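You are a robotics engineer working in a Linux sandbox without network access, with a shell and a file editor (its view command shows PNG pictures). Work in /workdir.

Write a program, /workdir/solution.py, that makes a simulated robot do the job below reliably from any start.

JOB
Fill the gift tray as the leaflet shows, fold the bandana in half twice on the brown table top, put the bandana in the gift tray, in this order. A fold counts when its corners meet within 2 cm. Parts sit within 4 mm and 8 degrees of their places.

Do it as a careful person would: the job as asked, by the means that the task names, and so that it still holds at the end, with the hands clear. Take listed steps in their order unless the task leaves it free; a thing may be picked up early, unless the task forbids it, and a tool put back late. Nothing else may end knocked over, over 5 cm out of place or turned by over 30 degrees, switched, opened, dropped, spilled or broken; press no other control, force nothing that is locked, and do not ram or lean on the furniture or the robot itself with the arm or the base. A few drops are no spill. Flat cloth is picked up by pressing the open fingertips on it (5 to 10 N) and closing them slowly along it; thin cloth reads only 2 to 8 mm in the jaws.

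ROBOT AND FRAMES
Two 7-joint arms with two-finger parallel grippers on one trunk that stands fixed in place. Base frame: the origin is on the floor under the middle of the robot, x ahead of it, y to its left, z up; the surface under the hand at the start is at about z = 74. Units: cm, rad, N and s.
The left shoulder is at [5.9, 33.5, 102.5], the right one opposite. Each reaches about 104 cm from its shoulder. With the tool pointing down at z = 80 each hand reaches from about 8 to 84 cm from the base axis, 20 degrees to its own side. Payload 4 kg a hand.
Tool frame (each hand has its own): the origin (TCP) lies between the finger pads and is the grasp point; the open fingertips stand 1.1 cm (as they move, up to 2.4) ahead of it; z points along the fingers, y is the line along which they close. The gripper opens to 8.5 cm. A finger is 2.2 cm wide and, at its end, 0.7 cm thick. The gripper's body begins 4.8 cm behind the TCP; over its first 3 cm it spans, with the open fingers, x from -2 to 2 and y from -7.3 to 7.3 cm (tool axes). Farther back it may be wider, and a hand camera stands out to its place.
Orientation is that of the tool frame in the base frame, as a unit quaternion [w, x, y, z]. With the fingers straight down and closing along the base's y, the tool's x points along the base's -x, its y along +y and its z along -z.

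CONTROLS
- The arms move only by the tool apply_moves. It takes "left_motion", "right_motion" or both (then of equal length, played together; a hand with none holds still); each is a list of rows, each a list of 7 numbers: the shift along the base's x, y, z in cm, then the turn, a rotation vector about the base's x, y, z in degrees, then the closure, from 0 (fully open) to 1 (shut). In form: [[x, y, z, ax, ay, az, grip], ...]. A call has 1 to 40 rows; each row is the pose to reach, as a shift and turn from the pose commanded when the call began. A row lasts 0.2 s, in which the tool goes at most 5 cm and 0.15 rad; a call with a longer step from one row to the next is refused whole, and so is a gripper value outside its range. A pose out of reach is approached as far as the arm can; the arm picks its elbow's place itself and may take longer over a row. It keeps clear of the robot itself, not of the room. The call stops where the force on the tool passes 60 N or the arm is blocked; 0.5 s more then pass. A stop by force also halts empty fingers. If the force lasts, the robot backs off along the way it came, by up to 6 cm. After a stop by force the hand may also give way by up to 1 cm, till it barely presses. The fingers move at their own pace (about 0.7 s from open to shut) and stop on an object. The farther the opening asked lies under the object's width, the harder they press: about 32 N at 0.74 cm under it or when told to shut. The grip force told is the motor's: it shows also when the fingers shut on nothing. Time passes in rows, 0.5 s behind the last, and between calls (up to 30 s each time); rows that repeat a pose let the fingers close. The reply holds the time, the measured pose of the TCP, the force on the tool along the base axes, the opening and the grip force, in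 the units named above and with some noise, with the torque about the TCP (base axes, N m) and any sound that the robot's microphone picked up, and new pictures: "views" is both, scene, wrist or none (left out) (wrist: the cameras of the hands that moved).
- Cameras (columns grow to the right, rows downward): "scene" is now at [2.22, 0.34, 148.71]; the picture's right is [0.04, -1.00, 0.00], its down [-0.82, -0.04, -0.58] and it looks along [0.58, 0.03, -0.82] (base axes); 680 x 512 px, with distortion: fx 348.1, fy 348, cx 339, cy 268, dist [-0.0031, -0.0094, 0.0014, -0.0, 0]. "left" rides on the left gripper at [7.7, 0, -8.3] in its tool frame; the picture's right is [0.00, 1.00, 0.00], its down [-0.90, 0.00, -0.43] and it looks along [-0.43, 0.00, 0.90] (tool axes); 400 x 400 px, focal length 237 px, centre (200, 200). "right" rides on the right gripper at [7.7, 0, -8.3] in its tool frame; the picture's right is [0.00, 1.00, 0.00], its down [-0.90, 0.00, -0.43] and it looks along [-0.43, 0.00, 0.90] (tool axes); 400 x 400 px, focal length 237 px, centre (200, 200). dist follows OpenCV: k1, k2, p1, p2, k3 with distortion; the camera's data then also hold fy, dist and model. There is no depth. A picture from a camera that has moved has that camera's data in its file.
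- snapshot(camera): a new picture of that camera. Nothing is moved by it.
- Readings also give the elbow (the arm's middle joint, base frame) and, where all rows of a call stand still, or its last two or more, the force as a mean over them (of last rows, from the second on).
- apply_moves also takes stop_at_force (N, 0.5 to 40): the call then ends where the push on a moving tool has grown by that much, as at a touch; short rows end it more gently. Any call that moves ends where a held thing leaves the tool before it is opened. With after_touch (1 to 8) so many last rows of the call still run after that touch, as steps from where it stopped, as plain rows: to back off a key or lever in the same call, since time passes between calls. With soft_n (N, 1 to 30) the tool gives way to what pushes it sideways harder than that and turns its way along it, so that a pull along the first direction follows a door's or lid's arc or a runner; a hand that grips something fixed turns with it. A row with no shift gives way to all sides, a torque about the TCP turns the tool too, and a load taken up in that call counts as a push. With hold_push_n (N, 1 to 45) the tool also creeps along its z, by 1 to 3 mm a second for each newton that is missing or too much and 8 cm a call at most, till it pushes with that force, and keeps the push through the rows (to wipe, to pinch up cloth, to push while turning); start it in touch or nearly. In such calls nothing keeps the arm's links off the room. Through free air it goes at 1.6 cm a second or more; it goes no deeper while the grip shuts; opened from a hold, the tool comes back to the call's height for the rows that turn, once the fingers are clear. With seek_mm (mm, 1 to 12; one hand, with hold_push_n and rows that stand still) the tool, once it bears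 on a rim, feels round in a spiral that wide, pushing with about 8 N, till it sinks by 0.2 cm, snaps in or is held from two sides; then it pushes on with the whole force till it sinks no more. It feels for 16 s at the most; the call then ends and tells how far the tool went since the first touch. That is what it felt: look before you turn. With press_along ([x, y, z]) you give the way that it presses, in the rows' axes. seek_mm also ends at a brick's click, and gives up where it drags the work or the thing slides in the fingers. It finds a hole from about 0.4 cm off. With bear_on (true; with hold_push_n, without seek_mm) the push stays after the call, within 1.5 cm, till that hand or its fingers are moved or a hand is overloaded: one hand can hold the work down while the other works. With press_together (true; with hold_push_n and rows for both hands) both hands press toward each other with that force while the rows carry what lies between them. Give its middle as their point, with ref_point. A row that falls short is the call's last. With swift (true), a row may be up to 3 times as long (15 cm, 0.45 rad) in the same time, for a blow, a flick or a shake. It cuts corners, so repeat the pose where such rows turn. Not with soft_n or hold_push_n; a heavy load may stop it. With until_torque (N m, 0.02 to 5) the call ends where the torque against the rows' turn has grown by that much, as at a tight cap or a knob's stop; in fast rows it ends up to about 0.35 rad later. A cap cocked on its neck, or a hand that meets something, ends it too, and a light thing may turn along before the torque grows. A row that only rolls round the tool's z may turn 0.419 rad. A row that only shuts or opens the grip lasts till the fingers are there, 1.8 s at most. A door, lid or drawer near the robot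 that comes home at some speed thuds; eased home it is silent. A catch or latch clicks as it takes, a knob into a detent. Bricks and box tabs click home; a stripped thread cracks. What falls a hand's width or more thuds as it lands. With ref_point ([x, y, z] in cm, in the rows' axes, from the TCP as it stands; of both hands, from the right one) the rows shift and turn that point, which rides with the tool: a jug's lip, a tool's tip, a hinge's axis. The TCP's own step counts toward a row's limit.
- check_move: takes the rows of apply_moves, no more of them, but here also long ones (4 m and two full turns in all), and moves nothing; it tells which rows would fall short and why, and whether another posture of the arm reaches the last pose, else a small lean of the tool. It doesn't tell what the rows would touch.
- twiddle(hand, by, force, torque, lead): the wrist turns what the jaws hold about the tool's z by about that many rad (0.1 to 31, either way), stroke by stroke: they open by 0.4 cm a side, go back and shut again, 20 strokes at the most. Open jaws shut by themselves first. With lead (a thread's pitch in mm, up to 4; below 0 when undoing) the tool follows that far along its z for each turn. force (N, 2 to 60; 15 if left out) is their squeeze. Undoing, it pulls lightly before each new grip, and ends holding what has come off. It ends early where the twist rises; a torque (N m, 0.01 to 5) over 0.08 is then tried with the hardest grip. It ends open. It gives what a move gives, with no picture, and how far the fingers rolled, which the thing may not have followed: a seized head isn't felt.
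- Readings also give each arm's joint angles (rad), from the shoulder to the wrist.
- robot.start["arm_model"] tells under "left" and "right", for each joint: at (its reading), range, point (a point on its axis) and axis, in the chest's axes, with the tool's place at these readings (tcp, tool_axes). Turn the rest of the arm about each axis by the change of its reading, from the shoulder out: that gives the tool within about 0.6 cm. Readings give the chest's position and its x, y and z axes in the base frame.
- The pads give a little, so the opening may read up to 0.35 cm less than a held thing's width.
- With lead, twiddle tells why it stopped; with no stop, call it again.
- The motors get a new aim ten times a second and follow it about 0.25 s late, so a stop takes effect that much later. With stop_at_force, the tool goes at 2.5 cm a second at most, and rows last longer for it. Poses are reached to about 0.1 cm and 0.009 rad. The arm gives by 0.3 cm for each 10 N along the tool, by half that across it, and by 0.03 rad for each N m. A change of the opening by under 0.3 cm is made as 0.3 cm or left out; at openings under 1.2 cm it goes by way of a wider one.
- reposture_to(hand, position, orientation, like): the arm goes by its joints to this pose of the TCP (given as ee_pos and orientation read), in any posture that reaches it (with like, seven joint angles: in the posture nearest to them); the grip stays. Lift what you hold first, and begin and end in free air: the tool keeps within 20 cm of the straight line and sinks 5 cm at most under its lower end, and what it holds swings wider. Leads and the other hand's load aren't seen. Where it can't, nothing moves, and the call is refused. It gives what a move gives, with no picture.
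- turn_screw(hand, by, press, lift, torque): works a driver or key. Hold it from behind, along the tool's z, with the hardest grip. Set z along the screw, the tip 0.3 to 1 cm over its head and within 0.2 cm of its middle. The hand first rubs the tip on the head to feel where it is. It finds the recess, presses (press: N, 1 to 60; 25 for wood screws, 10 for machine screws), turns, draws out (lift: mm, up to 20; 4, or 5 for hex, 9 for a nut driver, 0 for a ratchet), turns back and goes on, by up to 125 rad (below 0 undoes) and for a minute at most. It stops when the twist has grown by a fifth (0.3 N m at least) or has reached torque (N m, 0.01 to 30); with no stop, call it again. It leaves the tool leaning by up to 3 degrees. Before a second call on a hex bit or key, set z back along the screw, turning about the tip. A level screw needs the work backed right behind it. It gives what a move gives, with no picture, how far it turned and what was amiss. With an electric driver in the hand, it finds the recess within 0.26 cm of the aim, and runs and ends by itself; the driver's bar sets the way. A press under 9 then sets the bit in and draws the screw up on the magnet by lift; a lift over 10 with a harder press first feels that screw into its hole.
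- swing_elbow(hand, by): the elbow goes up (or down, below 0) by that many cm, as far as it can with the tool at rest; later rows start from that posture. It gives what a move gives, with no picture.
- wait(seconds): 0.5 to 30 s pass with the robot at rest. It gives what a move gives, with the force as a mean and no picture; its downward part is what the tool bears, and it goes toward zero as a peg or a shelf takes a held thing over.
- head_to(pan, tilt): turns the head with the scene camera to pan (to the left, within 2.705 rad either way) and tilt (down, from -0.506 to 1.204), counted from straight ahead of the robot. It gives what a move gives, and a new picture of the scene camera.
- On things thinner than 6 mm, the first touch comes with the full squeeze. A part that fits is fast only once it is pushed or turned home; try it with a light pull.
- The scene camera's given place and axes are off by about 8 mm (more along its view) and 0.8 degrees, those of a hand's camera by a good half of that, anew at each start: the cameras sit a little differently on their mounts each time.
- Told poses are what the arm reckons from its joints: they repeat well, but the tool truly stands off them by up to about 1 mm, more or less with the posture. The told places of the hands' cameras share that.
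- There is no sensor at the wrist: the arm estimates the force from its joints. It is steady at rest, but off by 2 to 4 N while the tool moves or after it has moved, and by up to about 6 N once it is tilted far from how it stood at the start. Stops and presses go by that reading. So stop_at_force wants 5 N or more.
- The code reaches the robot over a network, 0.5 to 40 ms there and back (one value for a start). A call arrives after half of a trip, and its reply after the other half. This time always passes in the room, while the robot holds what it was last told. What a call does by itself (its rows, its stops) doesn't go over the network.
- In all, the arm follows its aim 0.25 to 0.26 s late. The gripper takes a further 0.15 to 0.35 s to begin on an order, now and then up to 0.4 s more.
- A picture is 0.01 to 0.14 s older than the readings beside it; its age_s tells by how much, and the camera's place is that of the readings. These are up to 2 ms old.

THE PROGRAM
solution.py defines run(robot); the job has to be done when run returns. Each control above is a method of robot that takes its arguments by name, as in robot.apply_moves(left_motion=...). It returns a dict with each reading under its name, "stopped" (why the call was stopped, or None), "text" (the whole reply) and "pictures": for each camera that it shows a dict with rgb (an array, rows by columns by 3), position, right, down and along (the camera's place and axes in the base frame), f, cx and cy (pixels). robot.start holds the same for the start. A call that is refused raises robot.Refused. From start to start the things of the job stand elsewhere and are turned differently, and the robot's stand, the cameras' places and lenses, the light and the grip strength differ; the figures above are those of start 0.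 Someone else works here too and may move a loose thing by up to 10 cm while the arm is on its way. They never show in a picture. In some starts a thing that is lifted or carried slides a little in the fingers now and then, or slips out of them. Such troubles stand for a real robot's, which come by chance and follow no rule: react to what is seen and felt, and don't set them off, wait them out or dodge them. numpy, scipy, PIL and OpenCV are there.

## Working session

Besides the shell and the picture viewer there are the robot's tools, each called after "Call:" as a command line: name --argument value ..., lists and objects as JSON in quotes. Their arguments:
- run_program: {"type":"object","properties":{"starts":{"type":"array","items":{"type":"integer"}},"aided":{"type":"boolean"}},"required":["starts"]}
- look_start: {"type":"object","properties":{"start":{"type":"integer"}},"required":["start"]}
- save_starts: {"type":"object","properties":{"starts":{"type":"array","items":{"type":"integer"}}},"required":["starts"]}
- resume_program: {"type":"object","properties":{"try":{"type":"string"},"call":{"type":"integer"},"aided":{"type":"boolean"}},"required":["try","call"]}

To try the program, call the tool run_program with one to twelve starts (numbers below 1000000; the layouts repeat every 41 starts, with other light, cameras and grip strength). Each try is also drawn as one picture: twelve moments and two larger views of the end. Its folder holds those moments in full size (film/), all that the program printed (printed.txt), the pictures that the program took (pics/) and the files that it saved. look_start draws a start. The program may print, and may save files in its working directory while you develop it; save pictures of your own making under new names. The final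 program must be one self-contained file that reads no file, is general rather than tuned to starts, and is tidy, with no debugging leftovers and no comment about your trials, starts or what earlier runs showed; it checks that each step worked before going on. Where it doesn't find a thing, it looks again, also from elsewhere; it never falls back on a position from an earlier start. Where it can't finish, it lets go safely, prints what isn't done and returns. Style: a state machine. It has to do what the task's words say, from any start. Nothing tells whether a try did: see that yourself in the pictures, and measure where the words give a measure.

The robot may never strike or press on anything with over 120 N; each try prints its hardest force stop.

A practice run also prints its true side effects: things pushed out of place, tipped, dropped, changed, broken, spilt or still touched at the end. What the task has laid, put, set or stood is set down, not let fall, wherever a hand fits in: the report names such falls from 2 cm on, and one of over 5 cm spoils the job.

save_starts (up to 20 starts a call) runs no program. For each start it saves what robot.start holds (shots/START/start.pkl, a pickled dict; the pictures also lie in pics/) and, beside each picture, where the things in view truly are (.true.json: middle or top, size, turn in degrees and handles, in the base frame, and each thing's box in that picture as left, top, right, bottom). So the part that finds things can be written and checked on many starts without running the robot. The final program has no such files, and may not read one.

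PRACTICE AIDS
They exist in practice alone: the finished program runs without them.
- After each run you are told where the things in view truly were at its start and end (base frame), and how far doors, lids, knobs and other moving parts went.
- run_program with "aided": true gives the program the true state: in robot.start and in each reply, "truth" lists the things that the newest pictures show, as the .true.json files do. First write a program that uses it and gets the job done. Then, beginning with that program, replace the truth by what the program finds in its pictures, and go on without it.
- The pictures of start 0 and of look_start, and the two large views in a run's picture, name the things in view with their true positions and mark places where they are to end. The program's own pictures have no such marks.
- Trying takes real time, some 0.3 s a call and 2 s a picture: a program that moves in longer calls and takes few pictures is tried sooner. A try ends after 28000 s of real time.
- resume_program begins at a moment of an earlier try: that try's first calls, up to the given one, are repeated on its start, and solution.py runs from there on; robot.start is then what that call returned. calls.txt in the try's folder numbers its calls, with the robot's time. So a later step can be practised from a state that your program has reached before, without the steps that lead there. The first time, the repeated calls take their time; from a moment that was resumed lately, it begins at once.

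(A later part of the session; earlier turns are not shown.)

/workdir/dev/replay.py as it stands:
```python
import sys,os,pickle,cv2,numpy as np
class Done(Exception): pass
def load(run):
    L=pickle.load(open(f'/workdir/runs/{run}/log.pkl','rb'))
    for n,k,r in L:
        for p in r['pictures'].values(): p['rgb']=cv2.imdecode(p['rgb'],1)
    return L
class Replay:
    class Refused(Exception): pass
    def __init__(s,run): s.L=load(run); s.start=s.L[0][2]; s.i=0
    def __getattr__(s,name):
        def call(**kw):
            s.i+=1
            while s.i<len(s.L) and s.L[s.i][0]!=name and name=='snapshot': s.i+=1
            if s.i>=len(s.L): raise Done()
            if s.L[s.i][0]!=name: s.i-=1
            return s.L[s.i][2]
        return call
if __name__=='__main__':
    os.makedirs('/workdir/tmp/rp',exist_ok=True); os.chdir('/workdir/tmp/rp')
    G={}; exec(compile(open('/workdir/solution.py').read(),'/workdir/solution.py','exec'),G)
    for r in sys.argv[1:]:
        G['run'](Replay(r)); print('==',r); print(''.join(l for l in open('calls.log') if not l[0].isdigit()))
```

```bash
cd /workdir && cat src/e_scene.py
```

```text
# ---------------------------------------------------------------- knowing where things are

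CRUISE = 89.                                        # the TCP's height on its way over the table
PARTS = ('divider', 'insert', 'yellow', 'green', 'blue', 'pink', 'pot', 'gold ring', 'silver ring')


def hand_points(opening):
    """Points on the fingers, and on the rest of the hand with its camera, in the tool frame."""
    fingers = []
    for back in (0, .6, 1.3, 2, 2.8, 3.6, 4.4, 5.2, 6, 7):
        thick, half = np.interp(back, (0, 3.6, 4.6, 6), (.75, 1.45, 2.6, 3.1)), np.interp(back, (3.2, 4.2), (1.1, 1.9))
        fingers += [(x * half, side * (opening / 2 + y * thick), tip_reach(opening) - back)
                    for x in (-1, 0, 1) for y in (0, .5, 1) for side in (-1, 1)]
    palm = list(itertools.product((-2, 0, 2), (-2, 0, 2), (-4.8,))) + list(itertools.product((-4, 0, 4), (-6.5, -3, 0, 3, 6.5), (-8,)))
    camera = list(itertools.product((5.8, 7.7, 9.7), (-1.8, 0, 1.8), (-7.5, -11)))
    wrist = [(7.5 * x, 5 * y, z) for x, y, _ in map(towards, range(0, 360, 30)) for z in (-13, -18, -24)]
    return np.array(fingers), np.array(palm + camera + wrist, float)


def in_reach_of_view(spots):
    return (np.abs(spots[:, 0] - 70) < 45) & (np.abs(spots[:, 1] + 8) < 78)


class Scene:
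    """Where the things are, and the looks and ways by which the hands find them."""

    def __init__(self, body):
        self.body, self.things = body, make_things()
        self.placed, self.hosts = {}, {}            # each thing's pose, and for a seated part what it sits in
        self.last_seen, self.askew = {}, None       # where a lost part was, and a part whose pose is known only roughly
        self.tray, self.insert, self.leaflet, self.left_hand = (self.things[name] for name in ('tray', 'insert', 'leaflet', 'left hand'))

    def others(self, *things):
        return {thing: pose for thing, pose in self.placed.items() if thing not in things}

    def put(self, thing, pose):
        """Notes a thing's new pose; what sits in it goes along."""
        if thing in self.placed:
            change = pose @ self.placed[thing].inv
            for rider in [rider for rider, host in self.hosts.items() if host is thing]:
                self.put(rider, change @ self.placed[rider])
        self.placed[thing] = pose

    def riders(self, thing):
        direct = [rider for rider, host in self.hosts.items() if host is thing]
        return direct + [further for rider in direct for further in self.riders(rider)]

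    def left_holds_part(self):
        return self.left_hand in self.placed and self.body.holds('left')

    def clearance(self, points, *ignored):
        """The least distance from the points to any thing but the ignored ones, up to 3 cm."""
        least, middle = 3., points.mean(0)
        extent = norm((points - middle)[:, :2], axis=1).max()
        for thing, pose in self.others(*ignored).items():
            if thing.name in ('leaflet', 'left hand') or norm((pose.p - middle)[:2]) < extent + thing.radius + 5:
                least = min(least, thing.distance(points, pose).min())
        return least

    def floor(self, spots):
        """The height of what a thing would rest on at these places: the tray's floor or the table."""
        if self.tray not in self.placed:
            return TABLE
        local = self.placed[self.tray].inv(np.c_[spots[:, :2], np.zeros(len(spots))])
        return TABLE + TRAY_WALL * (np.abs(local[:, :2]) < np.divide(TRAY_SIZE, 2)).all(1)

    def on_table(self, points):
        """Whether the points lie over the stretch of table that the things first took up."""
        return ((points[:, :2] > self.table[0]) & (points[:, :2] < self.table[1])).all()

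    def on_bare_table(self, points):
        return self.on_table(points) and all(cv2.pointPolygonTest(self.cloth_outline, p, True) < -3 for p in points[:, :2].astype(float).tolist())

    # ---- ways

    def off_the_leaflet(self, stance):
        """The stance, drawn back from the leaflet far enough for the hand to turn there."""
        if self.leaflet not in self.placed:
            return stance
        pose = self.placed[self.leaflet]
        offset, back = stance.p - pose.p, level(pose.R[:, 2])
        near = offset @ back + 13 - .45 * (stance.p[2] - 8 - TABLE)
        return stance.but(by=-back * near) if near > 0 and abs(offset @ pose.R[:, 0]) < 36 else stance

    def way(self, start, goal, cruise=CRUISE):
        """Up, across and down from one stance to another."""
        low, high = (stance.but(z=max(stance.p[2], cruise)) for stance in (start, goal))
        way = [low, self.off_the_leaflet(low), self.off_the_leaflet(high).but(opening=goal.opening), high, goal]
        return [b for a, b in zip([start] + way, way) if norm(a.p - b.p) + abs(a.yaw - b.yaw) > .05] or [goal]

    def travel(self, hand, goal, cruise=CRUISE, rest=1):
        self.body.move(hand, *self.way(self.body.stance(hand), goal, cruise), rest=rest)

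    def park(self, *hands):
        """Takes hands out to their sides, clear of the things and of the head's view."""
        for hand in hands:
            now, p = self.body.stance(hand), vec(26, 68 if hand == 'left' else -68, 100)
            clear = self.off_the_leaflet(now.but(z=94)).but(z=max(now.p[2], 94))
            if norm(clear.p - now.p) > 2:
                self.body.go({hand: self.way(now, clear)})
            rest = Stance(p, self.body.arms[hand].bearing(p) + 180)
            try:
                self.body.reposture(hand, rest)
            except self.body.robot.Refused:
                self.body.go({hand: [Stance(p * (1.8, .7, 1), clear.yaw, opening=clear.opening)]})
                self.body.reposture(hand, rest)

    def unwind(self):
        """Sets the right arm straight if its wrist has come to bend over backward."""
        if self.body.joints('right')[5] < -.2 and not self.body.holds('right'):
            self.park('right')

    def look(self, point, height, yaw=None, hand='right'):
        """A picture from over a point, with the wrist turned as near to yaw (from the arm's bearing) as it can be."""
        self.unwind()
        arm, now = self.body.arms[hand], self.body.stance(hand)
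        bearing, outward = arm.bearing(point), level(point - arm.shoulder)
        yaw = np.clip(now.yaw - bearing, 50, 310) if yaw is None else yaw
        for lean, spin in sorted(itertools.product((0, 10, 20, 30, 40, 50, -15), (0, 30, -30, 70, -70, 120, -120)),
                                 key=lambda choice: 2.5 * abs(choice[0]) + abs(choice[1])):
            stance = Stance(point, bearing + yaw + spin, outward * lean, now.opening)
            stance = stance.but(by=-stance.tool.R[:, 2] * height)
            if (ARM_SPAN[0] < arm.span(stance.tool) < ARM_SPAN[1]
                    and self.clearance(stance.tool(np.vstack(hand_points(now.opening)))) > 2
                    and self.body.can_go(hand, self.way(now, stance))):
                self.travel(hand, stance)
                return self.body.view(hand)
        raise Trouble('there is no place to look from')

    # ---- finding

    def settle(self, views, thing, pose, play=ON_THE_TABLE):
        """A resting thing's pose refined on the edges in the pictures, how many of them agree, and their share."""
        def refined(start):
            placed = {**self.placed, thing: start}
            placed.update({rider: start @ self.placed[thing].inv @ self.placed[rider] for rider in self.riders(thing)})
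            agreeing, share = fit(views, placed, {thing: (start, play)})[thing]
            return placed[thing], agreeing, share

        best = refined(pose)
        for _ in range(2):
            if not .3 < best[2] < .9:
                break
            shifts = [best[0].R @ towards(angle) * thing.grain / 2 for angle in range(0, 360, 90)]
            other = max((refined(best[0].shifted(at_height(shift, 0))) for shift in shifts), key=lambda result: result[1])
            if other[1] < 1.1 * best[1]:
                break
            best = other
        return best

    def readings(self, thing, pose):
        """The poses that a thing's colours can't tell from this one and that are worth trying: turned by a half or a quarter."""
        middle = Frame(pose(thing.solids[0].mid * UP))
        angles = (0, 90, 180, 270) if thing.on_its_flank(pose) else (0, 180) if thing.radius > 10 else (0,)
        poses = [middle @ frame(yaw=angle) @ middle.inv @ pose for angle in angles]
        if thing.name in ('tray', 'divider'):
            return [max(poses, key=lambda turned: turned.R[:, 0] @ self.placed.get(thing, pose).R[:, 0])]
        return poses

    def guises(self, thing, pose):
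        """The same for a part that may lie anyhow: the insert's box any way round, a miniature rolled about its cap."""
        middle = Frame(thing.solids[0].mid)
        if thing is self.insert:
            return [pose @ middle.turned(yaw * UP).turned((roll, 0, 0)) @ middle.inv for yaw in (0, 180) for roll in range(0, 360, 30)]
        return [pose @ frame(yaw=roll) for roll in (0, 45, 90, 135)] if thing.name in POCKET_X else self.readings(thing, pose)

    def find(self, thing, views, near=None, within=14., fallen=False):
        """Searches the pictures for a thing, upright unless it may have fallen, and keeps its pose if it shows well enough."""
        finder, refuted = Finder(thing, views, self.others(thing, *self.riders(thing)), [self.tray] * fallen), []
        floor = self.floor if thing is not self.tray else lambda spots: TABLE
        rests = thing.rests if fallen and thing is not self.insert else thing.rests[:1]     # the insert's plain faces are too much alike

        def allowed(spots):
            chosen = in_reach_of_view(spots) if near is None else norm((spots - near)[:, :2], axis=1) < within
            return np.all([chosen] + [norm((spots - spot)[:, :2], axis=1) > thing.radius for spot in refuted], 0)

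        for attempt in range(3):
            needed = (.65 if thing is self.tray else .78) if views[0].camera.calibrated else .42 + .15 * attempt
            guesses, fits = list(filter(None, (finder.search(allowed, floor, rest) for rest in rests))), []
            for pose, coloured in guesses:
                for flip in self.readings(thing, pose) if coloured > .35 else ():
                    fits.append(self.settle(views, thing, flip))
                    print('  found', thing.name, round(coloured, 2), fits[-1][1], round(fits[-1][2], 2), fits[-1][0].p, round(heading(fits[-1][0].R[:, 0]), 1), fits[-1][0].R[2])  #D
            fits = [(agreeing * share, pose) for pose, agreeing, share in fits if share > needed and agreeing >= 12]
            if fits:
                self.put(thing, max(fits, key=lambda entry: entry[0])[1])
                return True
            refuted += [pose.p for pose, _ in guesses[:1]]
        return False

    def find_askew(self, thing, views, near, needed):
        """Searches the pictures for a part that lies tilted or on top of other things. Its pose is then known only roughly."""
        finder, fits = Finder(thing, views, self.others(thing), self.others(thing).keys() & {self.tray, self.insert}), [(0, 0, None)]
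        rests = thing.rests if thing is self.insert else thing.rests[:3] * 2
        guesses = (finder.search(lambda spots: norm((spots - near)[:, :2], axis=1) < 16, None, rest) for rest in rests)
        for guess, coloured in filter(None, guesses):
            for start in self.guises(thing, guess) if coloured > .5 else ():
                pose, agreeing, share = self.settle(views, thing, start, ANYHOW)
                points = pose(thing.points)
                print('  askew', thing.name, round(coloured, 2), agreeing, round(share, 2), pose(thing.solids[0].mid), pose.R[2], round(self.clearance(points, self.insert), 2))  #D
                height = points[:, 2].min() - TABLE
                borne = height > -.5 and self.clearance(points, self.insert) > -.45 and min(height, self.clearance(points)) < .9
                if borne and share > .55:
                    fits.append((agreeing * share ** 2 * coloured, share, pose))
        score, share, pose = max(fits, key=lambda entry: entry[0])
        if share < needed or score < 20:
            return False
        self.placed[thing], self.askew = pose, thing
        print('! askew', thing.name, pose(thing.solids[0].mid), pose.R[2], round(share, 2))  #D
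        return True

    def confirm(self, thing, view, strict=False):
        """Whether the picture shows a thing about where it is thought to be; if so, its pose is refined."""
        pose, agreeing, share = self.settle([view], thing, self.placed[thing])
        print('  confirm', thing.name, agreeing, round(share, 2), pose.p - self.placed[thing].p)  #D
        if strict or norm(pose.p - self.placed[thing].p) > .6:
            if agreeing < 40 or share < .8:
                return False
        elif agreeing < 15 or share < (.55 if thing is self.tray else .68):
            return False
        self.put(thing, pose)
        return True

    def update(self, view, wanted=None):
        """Checks the wanted part and the loose ones in plain view. False if one has been moved: it is sought, or else forgotten."""
        unmoved = True
        for thing in [self.things[name] for name in PARTS]:
            if thing in self.placed and thing not in self.hosts and thing is not self.askew and not (thing is wanted and self.left_holds_part()):
                points = self.placed[thing](thing.points)
                plain = norm(points.mean(0) - view.eye.p) < 32 and view.sees(points, self.others(thing)).mean() > .7
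                if (plain or thing is wanted) and not self.confirm(thing, view):
                    before = self.placed[thing]
                    if not self.find(thing, [view], before.p, fallen=True):
                        print('! lost', thing.name)  #D
                        self.forget(thing, before.p)
                    unmoved &= thing in self.placed and alike(self.placed[thing], before, thing)
        return unmoved

    def locate(self, *things):
        """Seeks those of the parts whose places are not known."""
        for thing in things * 2:
            if thing not in self.placed:
                self.seek(thing)

    def seek(self, thing):
        """Looks for a part from place after place: first where it was, then all over the table."""
        near, edge = self.last_seen.get(thing), self.table[0, 0]
        places = [(vec(edge + 10 + 20 * row, 15 - 24 * k, TABLE), 26, 100 + 160 * ((row + k) % 2)) for row in (0, 1) for k in range(4)]
        places.sort(key=lambda place: norm(place[0] - (self.home if near is None else near)))
        views, fallen = [], near is not None
        for point, height, yaw in [(near, 17, 180), (near, 24, 100), (near, 20, 260)] * fallen + places:
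            views.append(self.look(at_height(point, TABLE), height, yaw))
            anyhow = fallen and (len(views) == 3 or len(views) > 3 and thing.radius > 10)
            if self.find(thing, views[-2:], fallen=fallen) or anyhow and self.find_askew(thing, views[-3:], point, .8):
                return self.update(views[-1])
        if not (fallen and self.find_askew(thing, views[:3], near, .55)):
            self.last_seen.setdefault(thing, self.home)                 # next time it is sought lying, too
            raise Trouble(f'the {thing.name} is nowhere to be seen')

    def track_tray(self):
        """Makes sure of the tray's place, and seeks it if it has been moved. Gives the picture that showed it."""
        for height, yaw in ((24, None), (30, 120), (30, 240)):
            view = self.look(self.placed[self.tray].p, height, yaw)
            if self.confirm(self.tray, view) or self.find(self.tray, [view], self.placed[self.tray].p):
                return view
        raise Trouble('the tray is not to be seen')

    def forget(self, thing, near):
        """Notes that a part is not where it should be, and about where to seek it."""
        self.placed.pop(thing, None)
        self.hosts.pop(thing, None)
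        self.last_seen[thing], self.askew = near, None if thing is self.askew else self.askew

    def overview(self, large, attempt):
        """Finds the large things and the leaflet from the head, with both hands out of the way."""
        self.park(*HANDS)
        for pan, tilt in np.roll([(-.1, .95), (-.45, .85), (.25, 1.05)], -attempt, 0).tolist():
            self.body.robot.head_to(pan=pan, tilt=tilt)
            view, self.placed = self.body.view('scene'), {}
            if all(self.find(thing, [view]) for thing in large):
                leaflet = find_leaflet(view, self.placed)
                if leaflet:
                    self.placed[self.leaflet] = leaflet
                    return view
        raise Trouble('the tray, its divider and insert, and the leaflet are not all to be seen')

    def calibrate(self, views, things):
        """Finds the error of a camera's mount from its pictures of large things."""
        camera, matches = views[0].camera, []
        rough = dict(self.placed)
        for view, thing in itertools.product(views, things):
            kept = self.placed[thing]
            if view.sees(kept(thing.points), {}).mean() > .75 and self.find(thing, [view], kept.p, 4):
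                if angle_between(self.placed[thing].R[:, 0], rough[thing].R[:, 0]) < 8:
                    matches.append(Match(view, thing, self.placed, 1))
                else:
                    self.placed[thing] = kept
        priors = {thing: (self.placed[thing], ON_THE_TABLE) for thing in things}
        for sigma in (40, 10, 3):
            solve(matches, self.placed, priors, sigma, camera)
        camera.calibrated = True
        for thing in things:
            fit(views, self.placed, priors, camera, (3, 2))
            self.placed[thing] = self.settle(views, thing, self.placed[thing])[0]
        return fit(views, self.placed, priors, camera, (3, 2, 1.4, 1, 1))

    def survey(self, attempt):
        """Finds all things to a fraction of a millimetre, and the errors of the right hand's and the head's cameras with them."""
        self.body.cameras.update(right=Camera(), scene=Camera())
        large = [self.insert, self.things['divider'], self.tray]
        overview = self.overview(large, attempt)
        from_afar = [Match(overview, thing, self.placed, 1) for thing in large]
        middle, tray = self.placed[self.insert].p, self.placed[self.tray].p
        self.home = middle
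        looks = (tray, 27, 170), (middle + (-3, -3, 0), 28, 80), (middle, 14, 110), (middle, 14, 250), (middle + (-3, 8, 0), 28, 280)
        views = [self.look(point, height, yaw + 25 * attempt * (-1) ** attempt) for point, height, yaw in looks]
        views[0].take_colours_from(self.placed[self.tray])
        result = self.calibrate(views, large)
        print('mount', views[0].camera.mount, [(t.name, r) for t, r in result.items()])  #D
        if min(share for _, share in result.values()) < .62:
            raise Trouble('the pictures do not agree with one another')
        for sigma in (30, 8, 2):
            solve(from_afar, self.placed, {thing: (self.placed[thing], np.eye(6) * 1e9) for thing in large}, sigma, overview.camera)
        self.placed[self.leaflet] = find_leaflet(overview, self.others(self.leaflet)) or self.placed[self.leaflet]
        ribs = rib_signs(views, self.placed, self.tray)
        print('ribs', ribs)  #D
        if ribs < 1:
            self.placed[self.tray] = self.placed[self.tray].turned((0, 0, 180))
        for name in ('green', 'blue', 'pink', 'yellow', 'pot', 'gold ring', 'silver ring'):
            self.find(self.things[name], views)
        known = [thing for thing in self.placed if thing is not self.leaflet]
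        fit(views, self.placed, {thing: (self.placed[thing], ON_THE_TABLE) for thing in known}, views[0].camera, (2, 1.4, 1))
        print('mount', views[0].camera.mount)  #D
        self.map_table(overview)

    def map_table(self, overview):
        _, labels, blobs, _ = cv2.connectedComponentsWithStats(overview.cloth().astype(np.uint8))
        rows, columns = np.nonzero(labels == 1 + blobs[1:, cv2.CC_STAT_AREA].argmax())
        cloth = overview.ground(np.c_[columns, rows], TABLE)
        taken = np.vstack([cloth] + [pose(thing.points) for thing, pose in self.placed.items()])
        self.cloth_middle, self.cloth_outline = cloth.mean(0), cv2.convexHull(cloth[:, :2].astype(np.float32))
        self.table = np.array([taken.min(0), taken.max(0)])[:, :2]
        grid = np.array(list(itertools.product(range(25, 90, 3), range(-80, 30, 3), [TABLE])))
        self.table_spots = np.array([spot for spot in grid if self.on_bare_table(spot[None])])
```

```bash
cd /workdir && cat src/g_cloth.py; cat dev/off.py; cat dev/e_job.py
```

```text
# ---------------------------------------------------------------- handling the bandana

HELD = 5.                                           # how much of the folded bandana the fingers gather to draw it
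FILLED = Solid(0, 10.3, (TRAY_SIZE[0], 7.8), 0, 8)  # the end of the tray that the parts take up


class Outline:
    """The bandana as one picture shows it lying at about the level z: its border, its four corners and its area."""

    def __init__(self, view, z):
        self.view, self.z = view, z
        borders = cv2.findContours(view.cloth().astype(np.uint8), cv2.RETR_EXTERNAL, cv2.CHAIN_APPROX_NONE)[0]
        pixels = max(borders, key=cv2.contourArea, default=np.zeros((1, 1, 2), int))[:, 0]
        self.border = view.ground(pixels, z)
        flat = self.border[:, :2].astype(np.float32)
        self.area, self.corners = cv2.contourArea(flat), at_level(cv2.boxPoints(cv2.minAreaRect(flat)), z)
        hidden = view.cover({})[pixels[:, 1], pixels[:, 0]] | ~view.inside(pixels, 2)
        self.whole = self.area > 60 and hidden.mean() < .02
        for band in (2, 1) if self.whole else ():
            self.corners = np.array([self.corner(*np.roll(self.corners, -k, 0)[[0, 1, 3]], band) for k in range(4)])
        self.middle = self.corners.mean(0)

    def corner(self, point, one, other, band):
        """Where the two stretches of the border cross that run from about this point toward its two neighbours."""
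        lines = []
        for end in (one, other):
            along, aside, _ = frame(*point, heading(end - point)).inv(self.border).T
            near = (along > 1) & (along < .45 * norm(end - point)) & (np.abs(aside) < band)
            if near.sum() < 8:
                return point
            dx, dy, x, y = cv2.fitLine(self.border[near, :2].astype(np.float32), cv2.DIST_L1, 0, .01, .01).ravel()
            lines.append((-dy, dx, dx * y - dy * x))
        return at_height(np.linalg.lstsq(np.array(lines)[:, :2], np.array(lines)[:, 2], rcond=None)[0], self.z)

    def halving(self, toward):
        """The frame of the middle line that runs across this heading, and the size along and across that heading."""
        sides = np.roll(self.corners, -1, 0) - self.corners
        a, b, c, d = np.roll(self.corners, -np.argmax(sides @ towards(toward)), 0)
        across = (c + d - a - b) / 2
        return frame(*self.middle[:2], TABLE, nearest_turn(heading(across) + 90, toward, 180)), vec(norm(b + c - a - d) / 2, norm(across))

    def folds(self):
        """How often the bandana is folded in half, by the lengths of its sides; None if they fit no neat fold."""
        sides = np.sort(norm(np.roll(self.corners, -1, 0) - self.corners, axis=1))
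        print('  sides', sides, self.area)  #D
        for count, halves, (under, over) in ((0, (2, 2, 2, 2), (5, 2)), (1, (1, 1, 2, 2), (2.2, 1.5)), (2, (1, 1, 1, 1), (2.2, 1.5))):
            excess = sides - np.multiply(halves, CLOTH_SIDE / 2)
            if -under < excess.min() and excess.max() < over:
                return count
        return None

    def dots(self):
        """The middles of the pattern's white dots."""
        view = self.view
        _, _, blobs, middles = cv2.connectedComponentsWithStats((view.cloth() & ~view.colour['teal']).astype(np.uint8))
        points = view.ground(middles, self.z)
        across, down = (norm(view.ground(middles + step, self.z) - points, axis=1) for step in np.eye(2))
        area = blobs[:, cv2.CC_STAT_AREA] * across * down
        return points[(area > .55) & (area < 2) & (blobs[:, cv2.CC_STAT_AREA] > .55 * blobs[:, 2:4].max(1) ** 2)]

    def middle_line(self, toward, span):
        """As halving, but through the cloth's own middle at two places span apart, which the dots tell whatever its wrinkles.

        Also tells how much slack lies between these places."""
        line, size = self.halving(toward)
        dots = line.inv(self.dots())[:, :2]
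        offsets, strays = dots - DOT_PITCH * np.round(dots / DOT_PITCH), []
        for place in (-span / 2, span / 2):
            weights = np.exp(-(norm(dots - (0, place), axis=1) / 8) ** 2) * (np.abs(offsets[:, 0]) < 1.1)
            if (weights > .25).sum() < 4:
                raise Trouble('the pattern of the bandana is not to be made out')
            strays.append(np.polyfit(dots[:, 1] - place, offsets, 1, w=weights)[1])
        (shift, _), (skew, slack) = np.mean(strays, 0), strays[0] - strays[1]
        print('  dots', len(dots), np.array(strays).ravel(), size)  #D
        return line @ frame(shift, 0, 0, np.degrees(skew / span)), size[1], slack

    def unmoved_in(self, view):
        """Whether a later picture shows the pattern in the same place."""
        points = self.middle + np.array(list(itertools.product(*[np.arange(-22, 22, .4)] * 2, [0])))
        points = points[view.sees(points, {}) & self.view.sees(points, {}) & (norm(points - view.eye.p, axis=1) < 26)]
        then, now = (v.sample(v.project(points)[None], v.colour['teal'].astype(np.float32))[0] for v in (self.view, view))
        print('  unmoved', len(points), likeness(then, now))  #D
        return likeness(then, now) > .6


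def likeness(a, b):
    return unit(a - a.mean()) @ unit(b - b.mean()) if len(a) else 0.


def symmetry(view, line):
    """How well the pattern's two halves agree about a line near a frame's y axis."""
    white = cv2.GaussianBlur(view.pattern().astype(np.float32), (0, 0), 3)
    grid, hidden = np.array(list(itertools.product(np.arange(3, 10, .25), np.arange(-14, 14, .25), [0]))), view.cover({}).astype(np.float32)

    def agreement(angle, shift):
        pixels = np.array([view.project((line @ frame(shift, 0, 0, angle))(grid * (side, 1, 1))) for side in (1, -1)])
        return likeness(*view.sample(pixels, white)[:, (view.inside(pixels) & (view.sample(pixels, hidden) < .1)).all(0)])

    best = 0, 0
    for scale in (1, .2):
        angles, shifts = best[0] + scale * np.linspace(-4, 4, 11), best[1] + scale * np.linspace(-1.2, 1.2, 13)
        best = max(itertools.product(angles, shifts), key=lambda guess: agreement(*guess))
    print('! sym %.1f %.2f %.2f' % (*best, agreement(*best)))  #D
    return agreement(*best)


class Crease:
    """A fold line in the fingers, and the way that it is to take.

    hands tells for each hand its place along the line, its lean along it and the side that it faces. A waypoint is
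    the x, y and z of the fingertips' middle, the heading in which the line leads, and how far the fingers tilt back."""

    def __init__(self, body, hands, opening, take, lift, lay):
        self.body, self.hands, self.opening = body, hands, opening
        self.take, self.lift, self.lay = vec(*take), np.array(lift, float), np.array(lay, float)

    def spread(self, by):
        """The same with the hands farther apart."""
        hands = {hand: (place + np.sign(place) * by / 2, lean, side) for hand, (place, lean, side) in self.hands.items()}
        return Crease(self.body, hands, self.opening, self.take, self.lift, self.lay)

    def tool(self, hand, waypoint, opening):
        place, lean, side = self.hands[hand]
        line = frame(*waypoint[:4]).shifted(1.1 * abs(np.sin(np.radians(lean))) * UP)
        axes = line.R @ turn((0, waypoint[4], 0)) @ turn((lean, 0, 0)) @ turn((0, 0, 90 * side)) @ FINGERS_DOWN
        return Frame(line((0, place, 0)) - axes[:, 2] * tip_reach(opening), axes)

    def ways(self, waypoints, opening=0., step=None):
        """Each hand's stances at the waypoints, or at every step between them."""
        if step:
            counts = [int(max(norm((b - a)[:3]) / step, np.abs((b - a)[3:]).max() / 5)) + 2 for a, b in zip(waypoints, waypoints[1:])]
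            waypoints = np.vstack([np.linspace(a, b, n)[1:] for a, b, n in zip(waypoints, waypoints[1:], counts)])
        ways = {}
        for hand in self.hands:
            yaw = self.body.arms[hand].stance(self.tool(hand, self.take, 0), 0).yaw - self.take[3]
            ways[hand] = [Stance.of(self.tool(hand, waypoint, opening), yaw + waypoint[3], opening) for waypoint in waypoints]
        return ways

    def strain(self):
        """How awkward the way is for the arms; without end where one can't reach or would come too near the trunk."""
        cost = 0
        for hand, waypoint in itertools.product(self.hands, [self.take, self.lift[-1], *self.lay]):
            arm, tool = self.body.arms[hand], self.tool(hand, waypoint, 0)
            span, twist = arm.span(tool), self.ways([waypoint])[hand][0].yaw - arm.bearing(tool.p) - 180
            if not ARM_SPAN[0] + 3 < span < ARM_SPAN[1] or norm(tool((0, 0, -WRIST_TO_TCP))[:2]) < 27 or abs(twist) > 170:
                return np.inf
            cost += (max(span - 64, 40 - span, 0) / 8) ** 2 + (twist / 170) ** 4 + (self.hands[hand][1] / 40) ** 2
        return cost


def draping(end, length, tilts):
    """The waypoints by which a hanging length of cloth brushes the table, so that it trails, and is laid."""
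    steps = (length + 6.3, length + 1.8, tilts[0]), (length - 1.7, length - 1.2, tilts[0]), (0, 1, tilts[1])
    return [(*(end[:2] - back * towards(end[2])[:2]), TABLE + height, end[2], tilt) for back, height, tilt in steps]


class Folder:
    """Folds the bandana by lifting its middle line and laying it down trailing, and carries it by its last crease."""

    def __init__(self, body, scene):
        self.body, self.scene = body, scene
        self.place, self.leading, self.folds = scene.cloth_middle, 180., 0   # leading: the heading of its last crease

    def outline(self):
        """Looks at the bandana from above, from place after place until one picture shows all of it."""
        for further, spin in ((0, 0), (5, 0), (10, 30), (16, -90), (24, 90)):
            yaw = nearest_turn(self.leading - self.body.arms['right'].bearing(self.place), 180, 180 if self.folds == 1 else 90)
            view = self.scene.look(at_height(self.place, TABLE), (44, 24, 24)[self.folds] + further, yaw + spin)
            outline = Outline(view, self.scene.floor(self.place[None]).item() + (.12, .4, .6)[self.folds])
            print('  outline', outline.whole, round(outline.area), outline.corners[:, :2].ravel())  #D
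            if outline.area > 60:
                self.place = outline.middle
            if outline.whole:
                return outline
        raise Trouble('the bandana is not to be seen whole')

    def free_ends(self, ideal, headings, run, width):
        """Places and headings (x, y, heading) to which the cloth can be laid over bare table, the best first."""
        scene, ends = self.scene, []
        swept = np.array([(x, y, 1) for x in np.linspace(-run, 2.5, 7) for y in np.linspace(-width / 2, width / 2, 7)])
        for x, y, toward in itertools.product(range(36, 76, 2), range(-24, 33, 4), headings):
            points = frame(x, y, TABLE, toward)(swept)
            if scene.on_table(points[[0, 6, -7, -1]]) and scene.clearance(points) > 2.9:
                ends.append(vec(x, y, toward))
        return sorted(ends, key=ideal)

    def clears(self, crease, length, width):
        """Whether the hands, and the cloth while it hangs from them, keep off the things all along the way."""
        fingers = np.vstack(hand_points(2))
        way = np.vstack([np.linspace(a, b, 4) for a, b in zip([crease.lift[-1], *crease.lay], crease.lay)])
        hanging = np.array([(x, y, z) for x in (-2, 2) for y in np.linspace(-width / 2, width / 2, 7) for z in (-length - 1, -length / 2)])
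        return (all(self.scene.clearance(crease.tool(hand, waypoint, 0)(fingers)) > .6 for hand in crease.hands for waypoint in way)
                and all(self.scene.clearance(frame(*waypoint[:4])(hanging)) > .5 for waypoint in way[:4]))

    def approach(self, crease):
        """The ways by which the hands, one after the other, come beside their places, and then together over them."""
        ways = {hand: [self.body.stance(hand)] for hand in crease.hands}
        over = crease.ways([crease.take + (0, 0, 5, 0, 0)], crease.opening)
        for hand in sorted(crease.hands, reverse=True):
            aside = over[hand][0].but(by=(-2, 8 if hand == 'left' else -8, 3))
            for stance in self.scene.way(ways[hand][0], aside):
                for other, way in ways.items():
                    way.append(stance if other == hand else way[-1])
        return {hand: way[1:] + over[hand] for hand, way in ways.items()}

    def easiest(self, creases, length=0., width=0.):
        """Of the creases, each with a cost, the best that the arms can carry through; None if there is none."""
        ranked = sorted(((cost + crease.strain(), crease) for cost, crease in creases), key=lambda entry: entry[0])
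        for cost, crease in ranked[:150]:
            if cost < np.inf and self.clears(crease, length, width):
                onward = crease.ways(np.vstack([crease.take, crease.lift, crease.lay]))
                ways = {hand: way + onward[hand] for hand, way in self.approach(crease).items()}
                if ('left' in ways or self.body.can_go('right', ways['right'])) and self.body.can_go_together(ways):
                    print('! crease', round(cost, 1), *[np.array(v) for v in crease.hands.values()], crease.take[[0, 1, 3]], crease.lay[-1][[0, 1, 3]])  #D
                    return crease
        return None

    def carry(self, crease, waypoints, step, opening=0., rest=0):
        stopped = self.body.go(crease.ways(waypoints, opening, step), rest=rest)
        if stopped:
            raise Trouble(f'the hands were stopped at the bandana: {stopped}')

    def hover(self, crease, outline):
        """Brings the open hands over the line. False if the bandana has been moved meanwhile."""
        stopped = self.body.go(self.approach(crease))
        if stopped:
            raise Trouble(f'the hands did not get to the bandana: {stopped}')
        return outline.unmoved_in(self.body.view('right'))

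    def knead(self, crease, pushes, waypoints, openings):
        """Presses the fingertips on the cloth and takes them slowly through the openings, the left hand a little ahead."""
        rows = {}
        for hand, push in pushes.items():
            way = [crease.ways([waypoint], opening)[hand][0] for waypoint, opening in zip(waypoints, openings)]
            pressing = [self.body.arms[hand].braced(stance, push) for stance in way]
            later = 2 * (hand == 'right')
            rows[hand] = ([pressing[0].but(by=.03 * push * UP)] + pressing[:1] * (2 + later) + pressing + pressing[-1:] * (3 - later)
                          + [way[-1].but(by=.3 * UP)] * 2)
        self.body.send(rows, {})

    def pinch(self, crease, pushes, closing=None):
        """Gathers the cloth between the fingers, which shut along the waypoints closing if there are any."""
        closing = closing or [crease.take] * 9
        self.carry(crease, [crease.take + (0, 0, 5, 0, 0), closing[0] + (0, 0, .8, 0, 0)], 2, crease.opening)
        moved()  #D
        self.knead(crease, pushes, closing, np.linspace(crease.opening, 0, len(closing)))
< truncated lines 249-330 >
... near its ends, and lay the bandana toward the robot."""
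        line, width, slack = outline.middle_line(180, 8 * DOT_PITCH)
        place, opening = CLOTH_SIDE / 2 - 2 - slack / 2, (3.2, 5.7)[attempt % 2]
        take, length, creases = vec(*line((0, 0, .1)), heading(line.R[:, 0]) % 360, 0), (CLOTH_SIDE - opening) / 2, []

        def ideal(end):
            return (norm(end[:2] - (49, 4)) / 8) ** 2

        ends = self.free_ends(ideal, [180], 24, 35)[:16]
        for end, tilts, left, right in itertools.product(ends, ((15, 30), (30, 30), (15, 20)), (0, 15), (0, -15, -30)):
            hands = {'left': (-place, left, 1), 'right': (place, right, -1)}
            lay = draping(end, length, tilts)
            crease = Crease(self.body, hands, opening, take, [(*take[:2], lay[0][2], take[3], tilts[0])], lay)
            creases.append((ideal(end) + (30 - tilts[1]) / 5, crease))
        crease = self.easiest(creases, length, width)
        if crease is None:
            self.draw_smooth(outline)
        if crease is None or not self.hover(crease, outline):
            return self.scene.park('left')
        self.pinch(crease, {'left': 8, 'right': 8})
        self.finish(crease, self.holds(crease, .12) and (attempt > 2 or self.even(crease)), .12, slack)

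    def second_fold(self, outline, attempt):
        """The hands stand one behind the other on the middle line and take both layers."""
        line, width, _ = outline.middle_line(self.leading + 90, 9)
        opening = (6, 5.6, 6.4)[attempt % 3]
        take, length, creases = vec(*line((0, 0, .2)), heading(line.R[:, 0]) % 360, 0), (CLOTH_SIDE - opening) / 2 + 1, []

        def ideal(end):
            return (norm(end[:2] - 12 * towards(end[2])[:2] - (53, 17)) / 8) ** 2

        ends = self.free_ends(ideal, [take[3]], 24, 20)[:20]
        for end, tilt, (left, right) in itertools.product(ends, (15, 30), ((0, 25), (10, 35), (20, 45))):
            hands = {'left': (width / 2 - 3.6, left, -1), 'right': (3.4 - width / 2, right, 1)}
            lay = draping(end, length, (tilt, 30))
            creases.append((ideal(end), Crease(self.body, hands, opening, take, [(*take[:2], lay[0][2], take[3], 0)], lay)))
        crease = self.easiest(creases, length, width)
        if crease is None:
            raise Trouble('there is no room for the second fold')
        if not self.hover(crease, outline):
            return self.scene.park('left')
        self.pinch(crease, {'left': 25, 'right': 15})
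        self.finish(crease, self.holds(crease, .26, .7), .26)

    def lanes(self, outline, tray):
        """The ways to draw the folded bandana over the table to a wall of the tray at this pose.

        Each is a cost, the frame of the bed, and the places and headings (x, y, heading) of the hand."""
        scene, (line, (size, width)), lanes = self.scene, outline.halving(self.leading), []
        start, trail = line @ frame(size / 2 - HELD), size - HELD
        cloth = np.array(list(itertools.product(np.linspace(-trail, 2.5, 4), np.linspace(-width / 2, width / 2, 5), [1])))
        t = np.linspace(0, 1, 31)[:, None]
        for entry, run_up in itertools.product((0, 90, 180), (5, 12, 20)):
            bed = tray @ frame(0, BED_Y, TRAY_WALL, entry)
            a, b, c, d = start.p, start((8, 0, 0)), bed((-14 - run_up, 0, 0)), bed((-14, 0, 0))
            tail, lane = start((-.7 * trail, 0, 0)), []
            for point in (1 - t) ** 3 * a + 3 * t * (1 - t) * ((1 - t) * b + t * c) + t ** 3 * d:
                lane.append((*point[:2], nearest_turn(heading(point - tail), self.leading)))
                tail = point - .7 * trail * level(point - tail)
            askew, bend = angle_between(towards(lane[-1][2]), bed.R[:, 0]), np.ptp(np.array(lane)[:, 2])
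            if askew > 22 or bend > 65:
                continue
            swept = np.vstack([frame(x, y, TABLE, toward)(cloth) for x, y, toward in lane[::3]])
            beyond = scene.table[0, 0] - swept[:, 0].min()
            if (beyond < 3.5 and FILLED.distance(tray.inv(swept)).min() > 1.5 and scene.clearance(swept, scene.tray, *scene.riders(scene.tray)) > 2
                    and norm(np.vstack([swept, bed.p]) - self.body.arms['right'].shoulder, axis=1).max() < 92):
                lanes.append(((askew / 12) ** 2 + (bend / 45) ** 2 + max(beyond, 0) / 2, bed, lane[3::3]))
        return lanes

    def stow(self, outline):
        """One finger pins the folded bandana while the other gathers its crease. It is drawn into the tray with its end
        trailing all the way: hanging free, its layers would part."""
        tray, opening, creases = self.scene.placed[self.scene.tray], HELD + 1.2, []
        line, (size, _) = outline.halving(self.leading)
        closing = [vec(*line((size / 2 - HELD + w / 2, 0, .3)), heading(line.R[:, 0]), 0) for w in np.linspace(opening, 0, 9)]
        closing = [vec(*waypoint[:3], nearest_turn(waypoint[3], self.leading), 0) for waypoint in closing]
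        for (cost, bed, lane), tilt, lean, side in itertools.product(self.lanes(outline, tray), (20, 0), (0, 15, -15, 30, -30), (1, -1)):
            toward, end = nearest_turn(heading(bed.R[:, 0]), lane[-1][2]), size / 2 - HELD + 1.2
            lift = [(x, y, TABLE + np.interp(norm((x, y) - bed.p[:2]), (14, 21), (7.4, 4.6)), course, tilt) for x, y, course in lane]
            lay = [(*bed((x, 0, z)), toward, t) for x, z, t in ((-11, 7, tilt), (-8, 7, tilt), (end - 4, 4, 8), (end, 1, 8))]
            creases.append((cost + (20 - tilt) / 10, Crease(self.body, {'right': (0, lean, side)}, opening, closing[-1], lift, lay)))
        crease = self.easiest(creases)
        if crease is None:
            raise Trouble('there is no way into the tray')
        if not self.hover(crease, outline):
            return False
        self.pinch(crease, {'right': 20}, closing)
        laid = self.holds(crease, .33) and self.lift_and_lay(crease, .26)
        self.let_go(crease, crease.lay[-1] if laid else crease.take + (0, 0, .7, 0, 0), 2.6, 2)
        if laid:
            self.place, self.leading = tray((0, BED_Y, 0)), crease.lay[-1][3]
        return laid

    def overhang(self, outline):
        """How far the bandana reaches beyond its bed in the tray; below zero if it lies within."""
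        bed = self.scene.placed[self.scene.tray] @ frame(0, BED_Y)
        return (np.abs(bed.inv(outline.border)[:, :2]) - (TRAY_SIZE[0] / 2 - TRAY_WALL, TRAY_SIZE[1] / 2 - TRAY_WALL + BED_Y)).max()

    def smooth(self, outline):
        """Pats the crease down that was gripped, and slides the bandana to the middle of its bed."""
        line, (size, width) = outline.halving(self.leading)
        shift = at_height(self.scene.placed[self.scene.tray]((0, BED_Y, 0)) - outline.middle, 0)
        top = TRAY_WALL + .55
        self.press(line((size / 2 - 2, 0, top)))
        self.press(line((size / 2 - 2.5, 2.5 - width / 2, top)))
        if norm(shift) > 1:
            self.press(line((0, 0, top)) + 4 * unit(shift), shift=shift)

    def put_down(self):
        """Lowers whatever the hands hold of the bandana, and lets go."""
        holding = [hand for hand in HANDS if self.body.asked[hand] == 0 and self.body.width(hand) > .12]
        if holding:
            self.body.go({hand: [self.body.stance(hand).but(z=TABLE + 3.5)] for hand in holding}, step=.5, stop_at_force=8)
            self.place = self.body.tool(holding[0]).p
        self.body.go({hand: [self.body.stance(hand).but(opening=2.4)] for hand in HANDS})
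# offline harness: solution.py namespace + replay of a run's log
import sys,os; sys.path.insert(0,'/workdir/dev')
from replay import *
os.makedirs('/workdir/tmp/rp',exist_ok=True); os.chdir('/workdir/tmp/rp')
exec(compile(open('/workdir/solution.py').read(),'/workdir/solution.py','exec'),globals())
def begin(run):
    global LOG
    LOG=Logged(Replay(run)); setup(LOG)
import os,json,fcntl
def next_job():
    with open('/workdir/tmp/queue.txt','r+') as f:
        fcntl.flock(f,fcntl.LOCK_EX); L=f.read().strip().split('\n'); f.seek(0); f.truncate(); f.write('\n'.join(L[1:]))
    print('! job',L[0]); return L[0]
def setup(robot):
    global J,body,scene,RB
    if 'arm_model' not in robot.start: robot.start={**robot.start,'arm_model':pickle.load(open('/workdir/shots/0/start.pkl','rb'))['arm_model']}
    RB=robot; J=Job(robot); body,scene=J.body,J.scene
    for h in HANDS: body.asked[h]=0 if body.holds(h) else min(8.5,body.width(h))
def old(s):
    global F
    st=pickle.load(open(f'/workdir/tmp/state_{s}.pkl','rb'))
    for n,(m,c,b) in st['cams'].items(): k=body.cameras[n]; k.mount,k.calibrated,k.brown=m,c,b
    scene.placed[scene.leaflet]=Frame(*st['leaflet']); t=st['truth']['gift tray']; scene.placed[scene.tray]=frame(*t['centre'][:2],TABLE,t['yaw'])
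    scene.cloth_middle=at_height(st['cloth'][:,0].mean(0),TABLE); lp=scene.placed[scene.leaflet].p
    scene.table=np.array(st['table']); scene.table=scene.table if scene.table.shape==(2,2) else np.array([scene.table[:,0].min(0),np.maximum(scene.table[:,0].max(0),lp[:2])])
    for n in PARTS: h=scene.things[SEATS[n].host]; scene.placed[scene.things[n]]=scene.placed[h]@SEATS[n].pose; scene.hosts[scene.things[n]]=h
    RB.truth={**{NM.get(k,k):v for k,v in st['truth'].items()},**RB.truth}
    F=J.folder=Folder(body,scene)
def state(run,call):
    global F
    st=pickle.load(open(f'/workdir/runs/{run}/states.pkl','rb'))[call]; T=scene.things
    for n,(m,c,b) in st['cams'].items(): k=body.cameras[n]; k.mount,k.calibrated,k.brown=m,c,b
    scene.placed={T[n]:Frame(*p) for n,p in st['placed'].items()}; scene.hosts={T[a]:T[b] for a,b in st['hosts'].items()}; scene.__dict__.update(st['scene'])
    scene.last_seen={T[n]:p for n,p in st.get('last',{}).items()}
    F=J.folder=Folder(body,scene); F.place,F.leading,F.folds=st['folder']; J.drawn,J.stowed=st['job']; body.asked.update(st['asked']); RB.truth={**st['truth'],**RB.truth}
def go(first='check_bandana',until=None,**kw):
    P.update(kw)
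    if until:
        def stop(): return None
        setattr(J,until,stop)
    J.survey,keep=getattr(J,first),J.survey
    J.run()
def exp(robot):
    setup(robot); exec(next_job(),globals())
def pinches(*settings):
    """pinch, look, undo, draw a little, again"""
    F.draw_smooth(F.outline()); body.can_go_together=lambda w:True
    def finish(crease,held,least):
        body.view('left'); rows={}
        for h in HANDS:
            way=[crease.ways([crease.take],w)[h][0] for w in np.linspace(0,crease.opening+1,5)]
            rows[h]=[body.arms[h].braced(s,6) for s in way[:1]*2+way+way[-1:]]+[way[-1].but(by=k*UP) for k in (.5,3,6,9)]
        body.send(rows,{}); scene.park('left'); F.place=at_height(crease.take,TABLE); return True
    F.finish=finish; F.__dict__['_sp']=Crease.spread; Crease.spread=lambda s,b:None
    for kw in settings:
        P.update(kw); print('!',kw); F.first_fold(F.outline(),0)
def side(p,back=17):
    """left camera watches the stow"""
    global probe,moved
    for lean,hd in ((62,-30),(55,-35),(62,-45),(50,-45),(55,-55),(45,-60)):
        s=Stance(vec(*p),hd+180,lean*towards(hd)); s=s.but(by=-back*s.tool.R[:,2])
        if body.can_go('left',scene.way(body.stance('left'),s)) and body.can_go_together({'left':scene.way(body.stance('left'),s)}): break
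    print('! side',lean,hd); scene.travel('left',s); p0,m0=probe,moved
    def probe(tag,c=0):
        p0(tag,c)
        if tag=='hang': LOG.snapshot(camera='left')
    def moved(c=None):
        m0(c); LOG.snapshot(camera='left')
    carry=F.carry
    def carry2(crease,w,*a,**k):
        if len(w)>4 and w[0][2]<80:
            carry(crease,w[:3],*a,**k); LOG.snapshot(camera='left'); carry(crease,w[2:-1],*a,**k); LOG.snapshot(camera='left'); return carry(crease,w[-2:],*a,**k)
        carry(crease,w,*a,**k)
    F.carry=carry2
def st(run,call,watch=None,**kw):
    state(run,call)
    if watch:
        o=F.outline(); side(watch); F.outline=lambda f=F.outline,L=[o]: L.pop() if L else f()
    go(until='smooth_bandana',**kw)
def topple(name,k):
    H=J.handler; t=scene.things[name]
    holds=H.holds
    def fallen_holds(thing):
        keep=scene.placed[thing]; scene.placed[thing]=keep@thing.rests[1]; out=list(holds(thing)); scene.placed[thing]=keep; return out
    H.holds=fallen_holds
    goals=[(frame(*s[:2],TABLE,yaw)@t.rests[k],0) for s in sorted(scene.table_spots,key=lambda s:abs(norm((s-H.arm.shoulder)[:2])-60)-scene.clearance(np.array([s+r*towards(a)+2*UP for r in (0,4,8) for a in range(0,360,45)]),t)*3)[:6] for yaw in range(0,360,30)]
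    plan=H.devise(t,goals); H.holds=holds; assert H.take(plan); H.lift(); above=H.stance_for(plan.goal.shifted(2.5*UP)); scene.travel('right',above); H.touch_down(plan.goal); scene.placed[t]=plan.goal; H.let_go(plan.width+SLACK)
    scene.forget(t,plan.goal.p); print('! toppled',name,plan.goal.p,plan.goal.R[:,2])
def lay_flat(name,times=1):
    """test only: an upright long part is rolled through the left hand and set down lying"""
    global upright
    H=J.handler; t=scene.things[name]; first=scene.placed[t]; keep=upright; upright=lambda pose:False
    for k in range(times):
        plan=H.devise(t,[(scene.placed[t],0)]); assert H.take(plan); H.lift(); H.turn_over()
    upright=keep; pose=scene.placed[t]; plan=H.devise(t,[(pose,0)]); assert H.take(plan); H.lift()
    mid=t.solids[0].mid; best=None
    for yaw in (heading(first.R[:,0]),heading(first.R[:,0])+180):
        R=frame(yaw=yaw-heading(pose.R[:,0])).R@pose.R; g=Frame(at_height(first.p,0)-R@mid,R); g=g.shifted((TABLE-g(t.points)[:,2].min())*UP); plan.goal=g
        above=H.stance_for(g.shifted(2.5*UP))
        if body.can_go('right',scene.way(body.stance('right'),above)): break
    scene.travel('right',above); H.touch_down(plan.goal); H.let_go(plan.width+SLACK); scene.forget(t,first.p); scene.park('right'); print('! laid flat',name,plan.goal.p,plan.goal.R[2])
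def only(name,near=None):
    """stop once this part is checked"""
    if near is not None: scene.forget(scene.things[name],vec(*near))
    rec=J.recover; n=[0]
    def recover():
        n[0]+=1; return rec() if n[0]<3 else None
    J.recover=recover
    chk=J.check_part
    def check_part():
        r=chk(); return None if scene.things[name] in scene.hosts else r
    J.check_part=check_part; go('find_parts')
def spill(name,x,y,z,lean=0,toward=0):
    """test only: a part is let fall over a place of the tray"""
    H=J.handler; t=scene.things[name]
    for k in range(4):
        plan=H.choose(t)
        if H.take(plan): break
    H.lift(); p=scene.placed[scene.tray]((x,y,z)); s=H.stance_for(plan.goal); s=Stance(p,s.yaw,lean*towards(toward),s.opening); scene.travel('right',s); body.grip('right',5); H.grip=None; body.move('right',s.but(by=8*UP,opening=5),rest=2)
    scene.forget(t,p); body.view('right'); print('! spilled',name,LOG.truth[name])
def three(name):
    for h,y in ((17,180),(24,100),(20,260)): scene.look(at_height(scene.last_seen[scene.things[name]],TABLE),h,y); print('! look',name,LOG.n)
```

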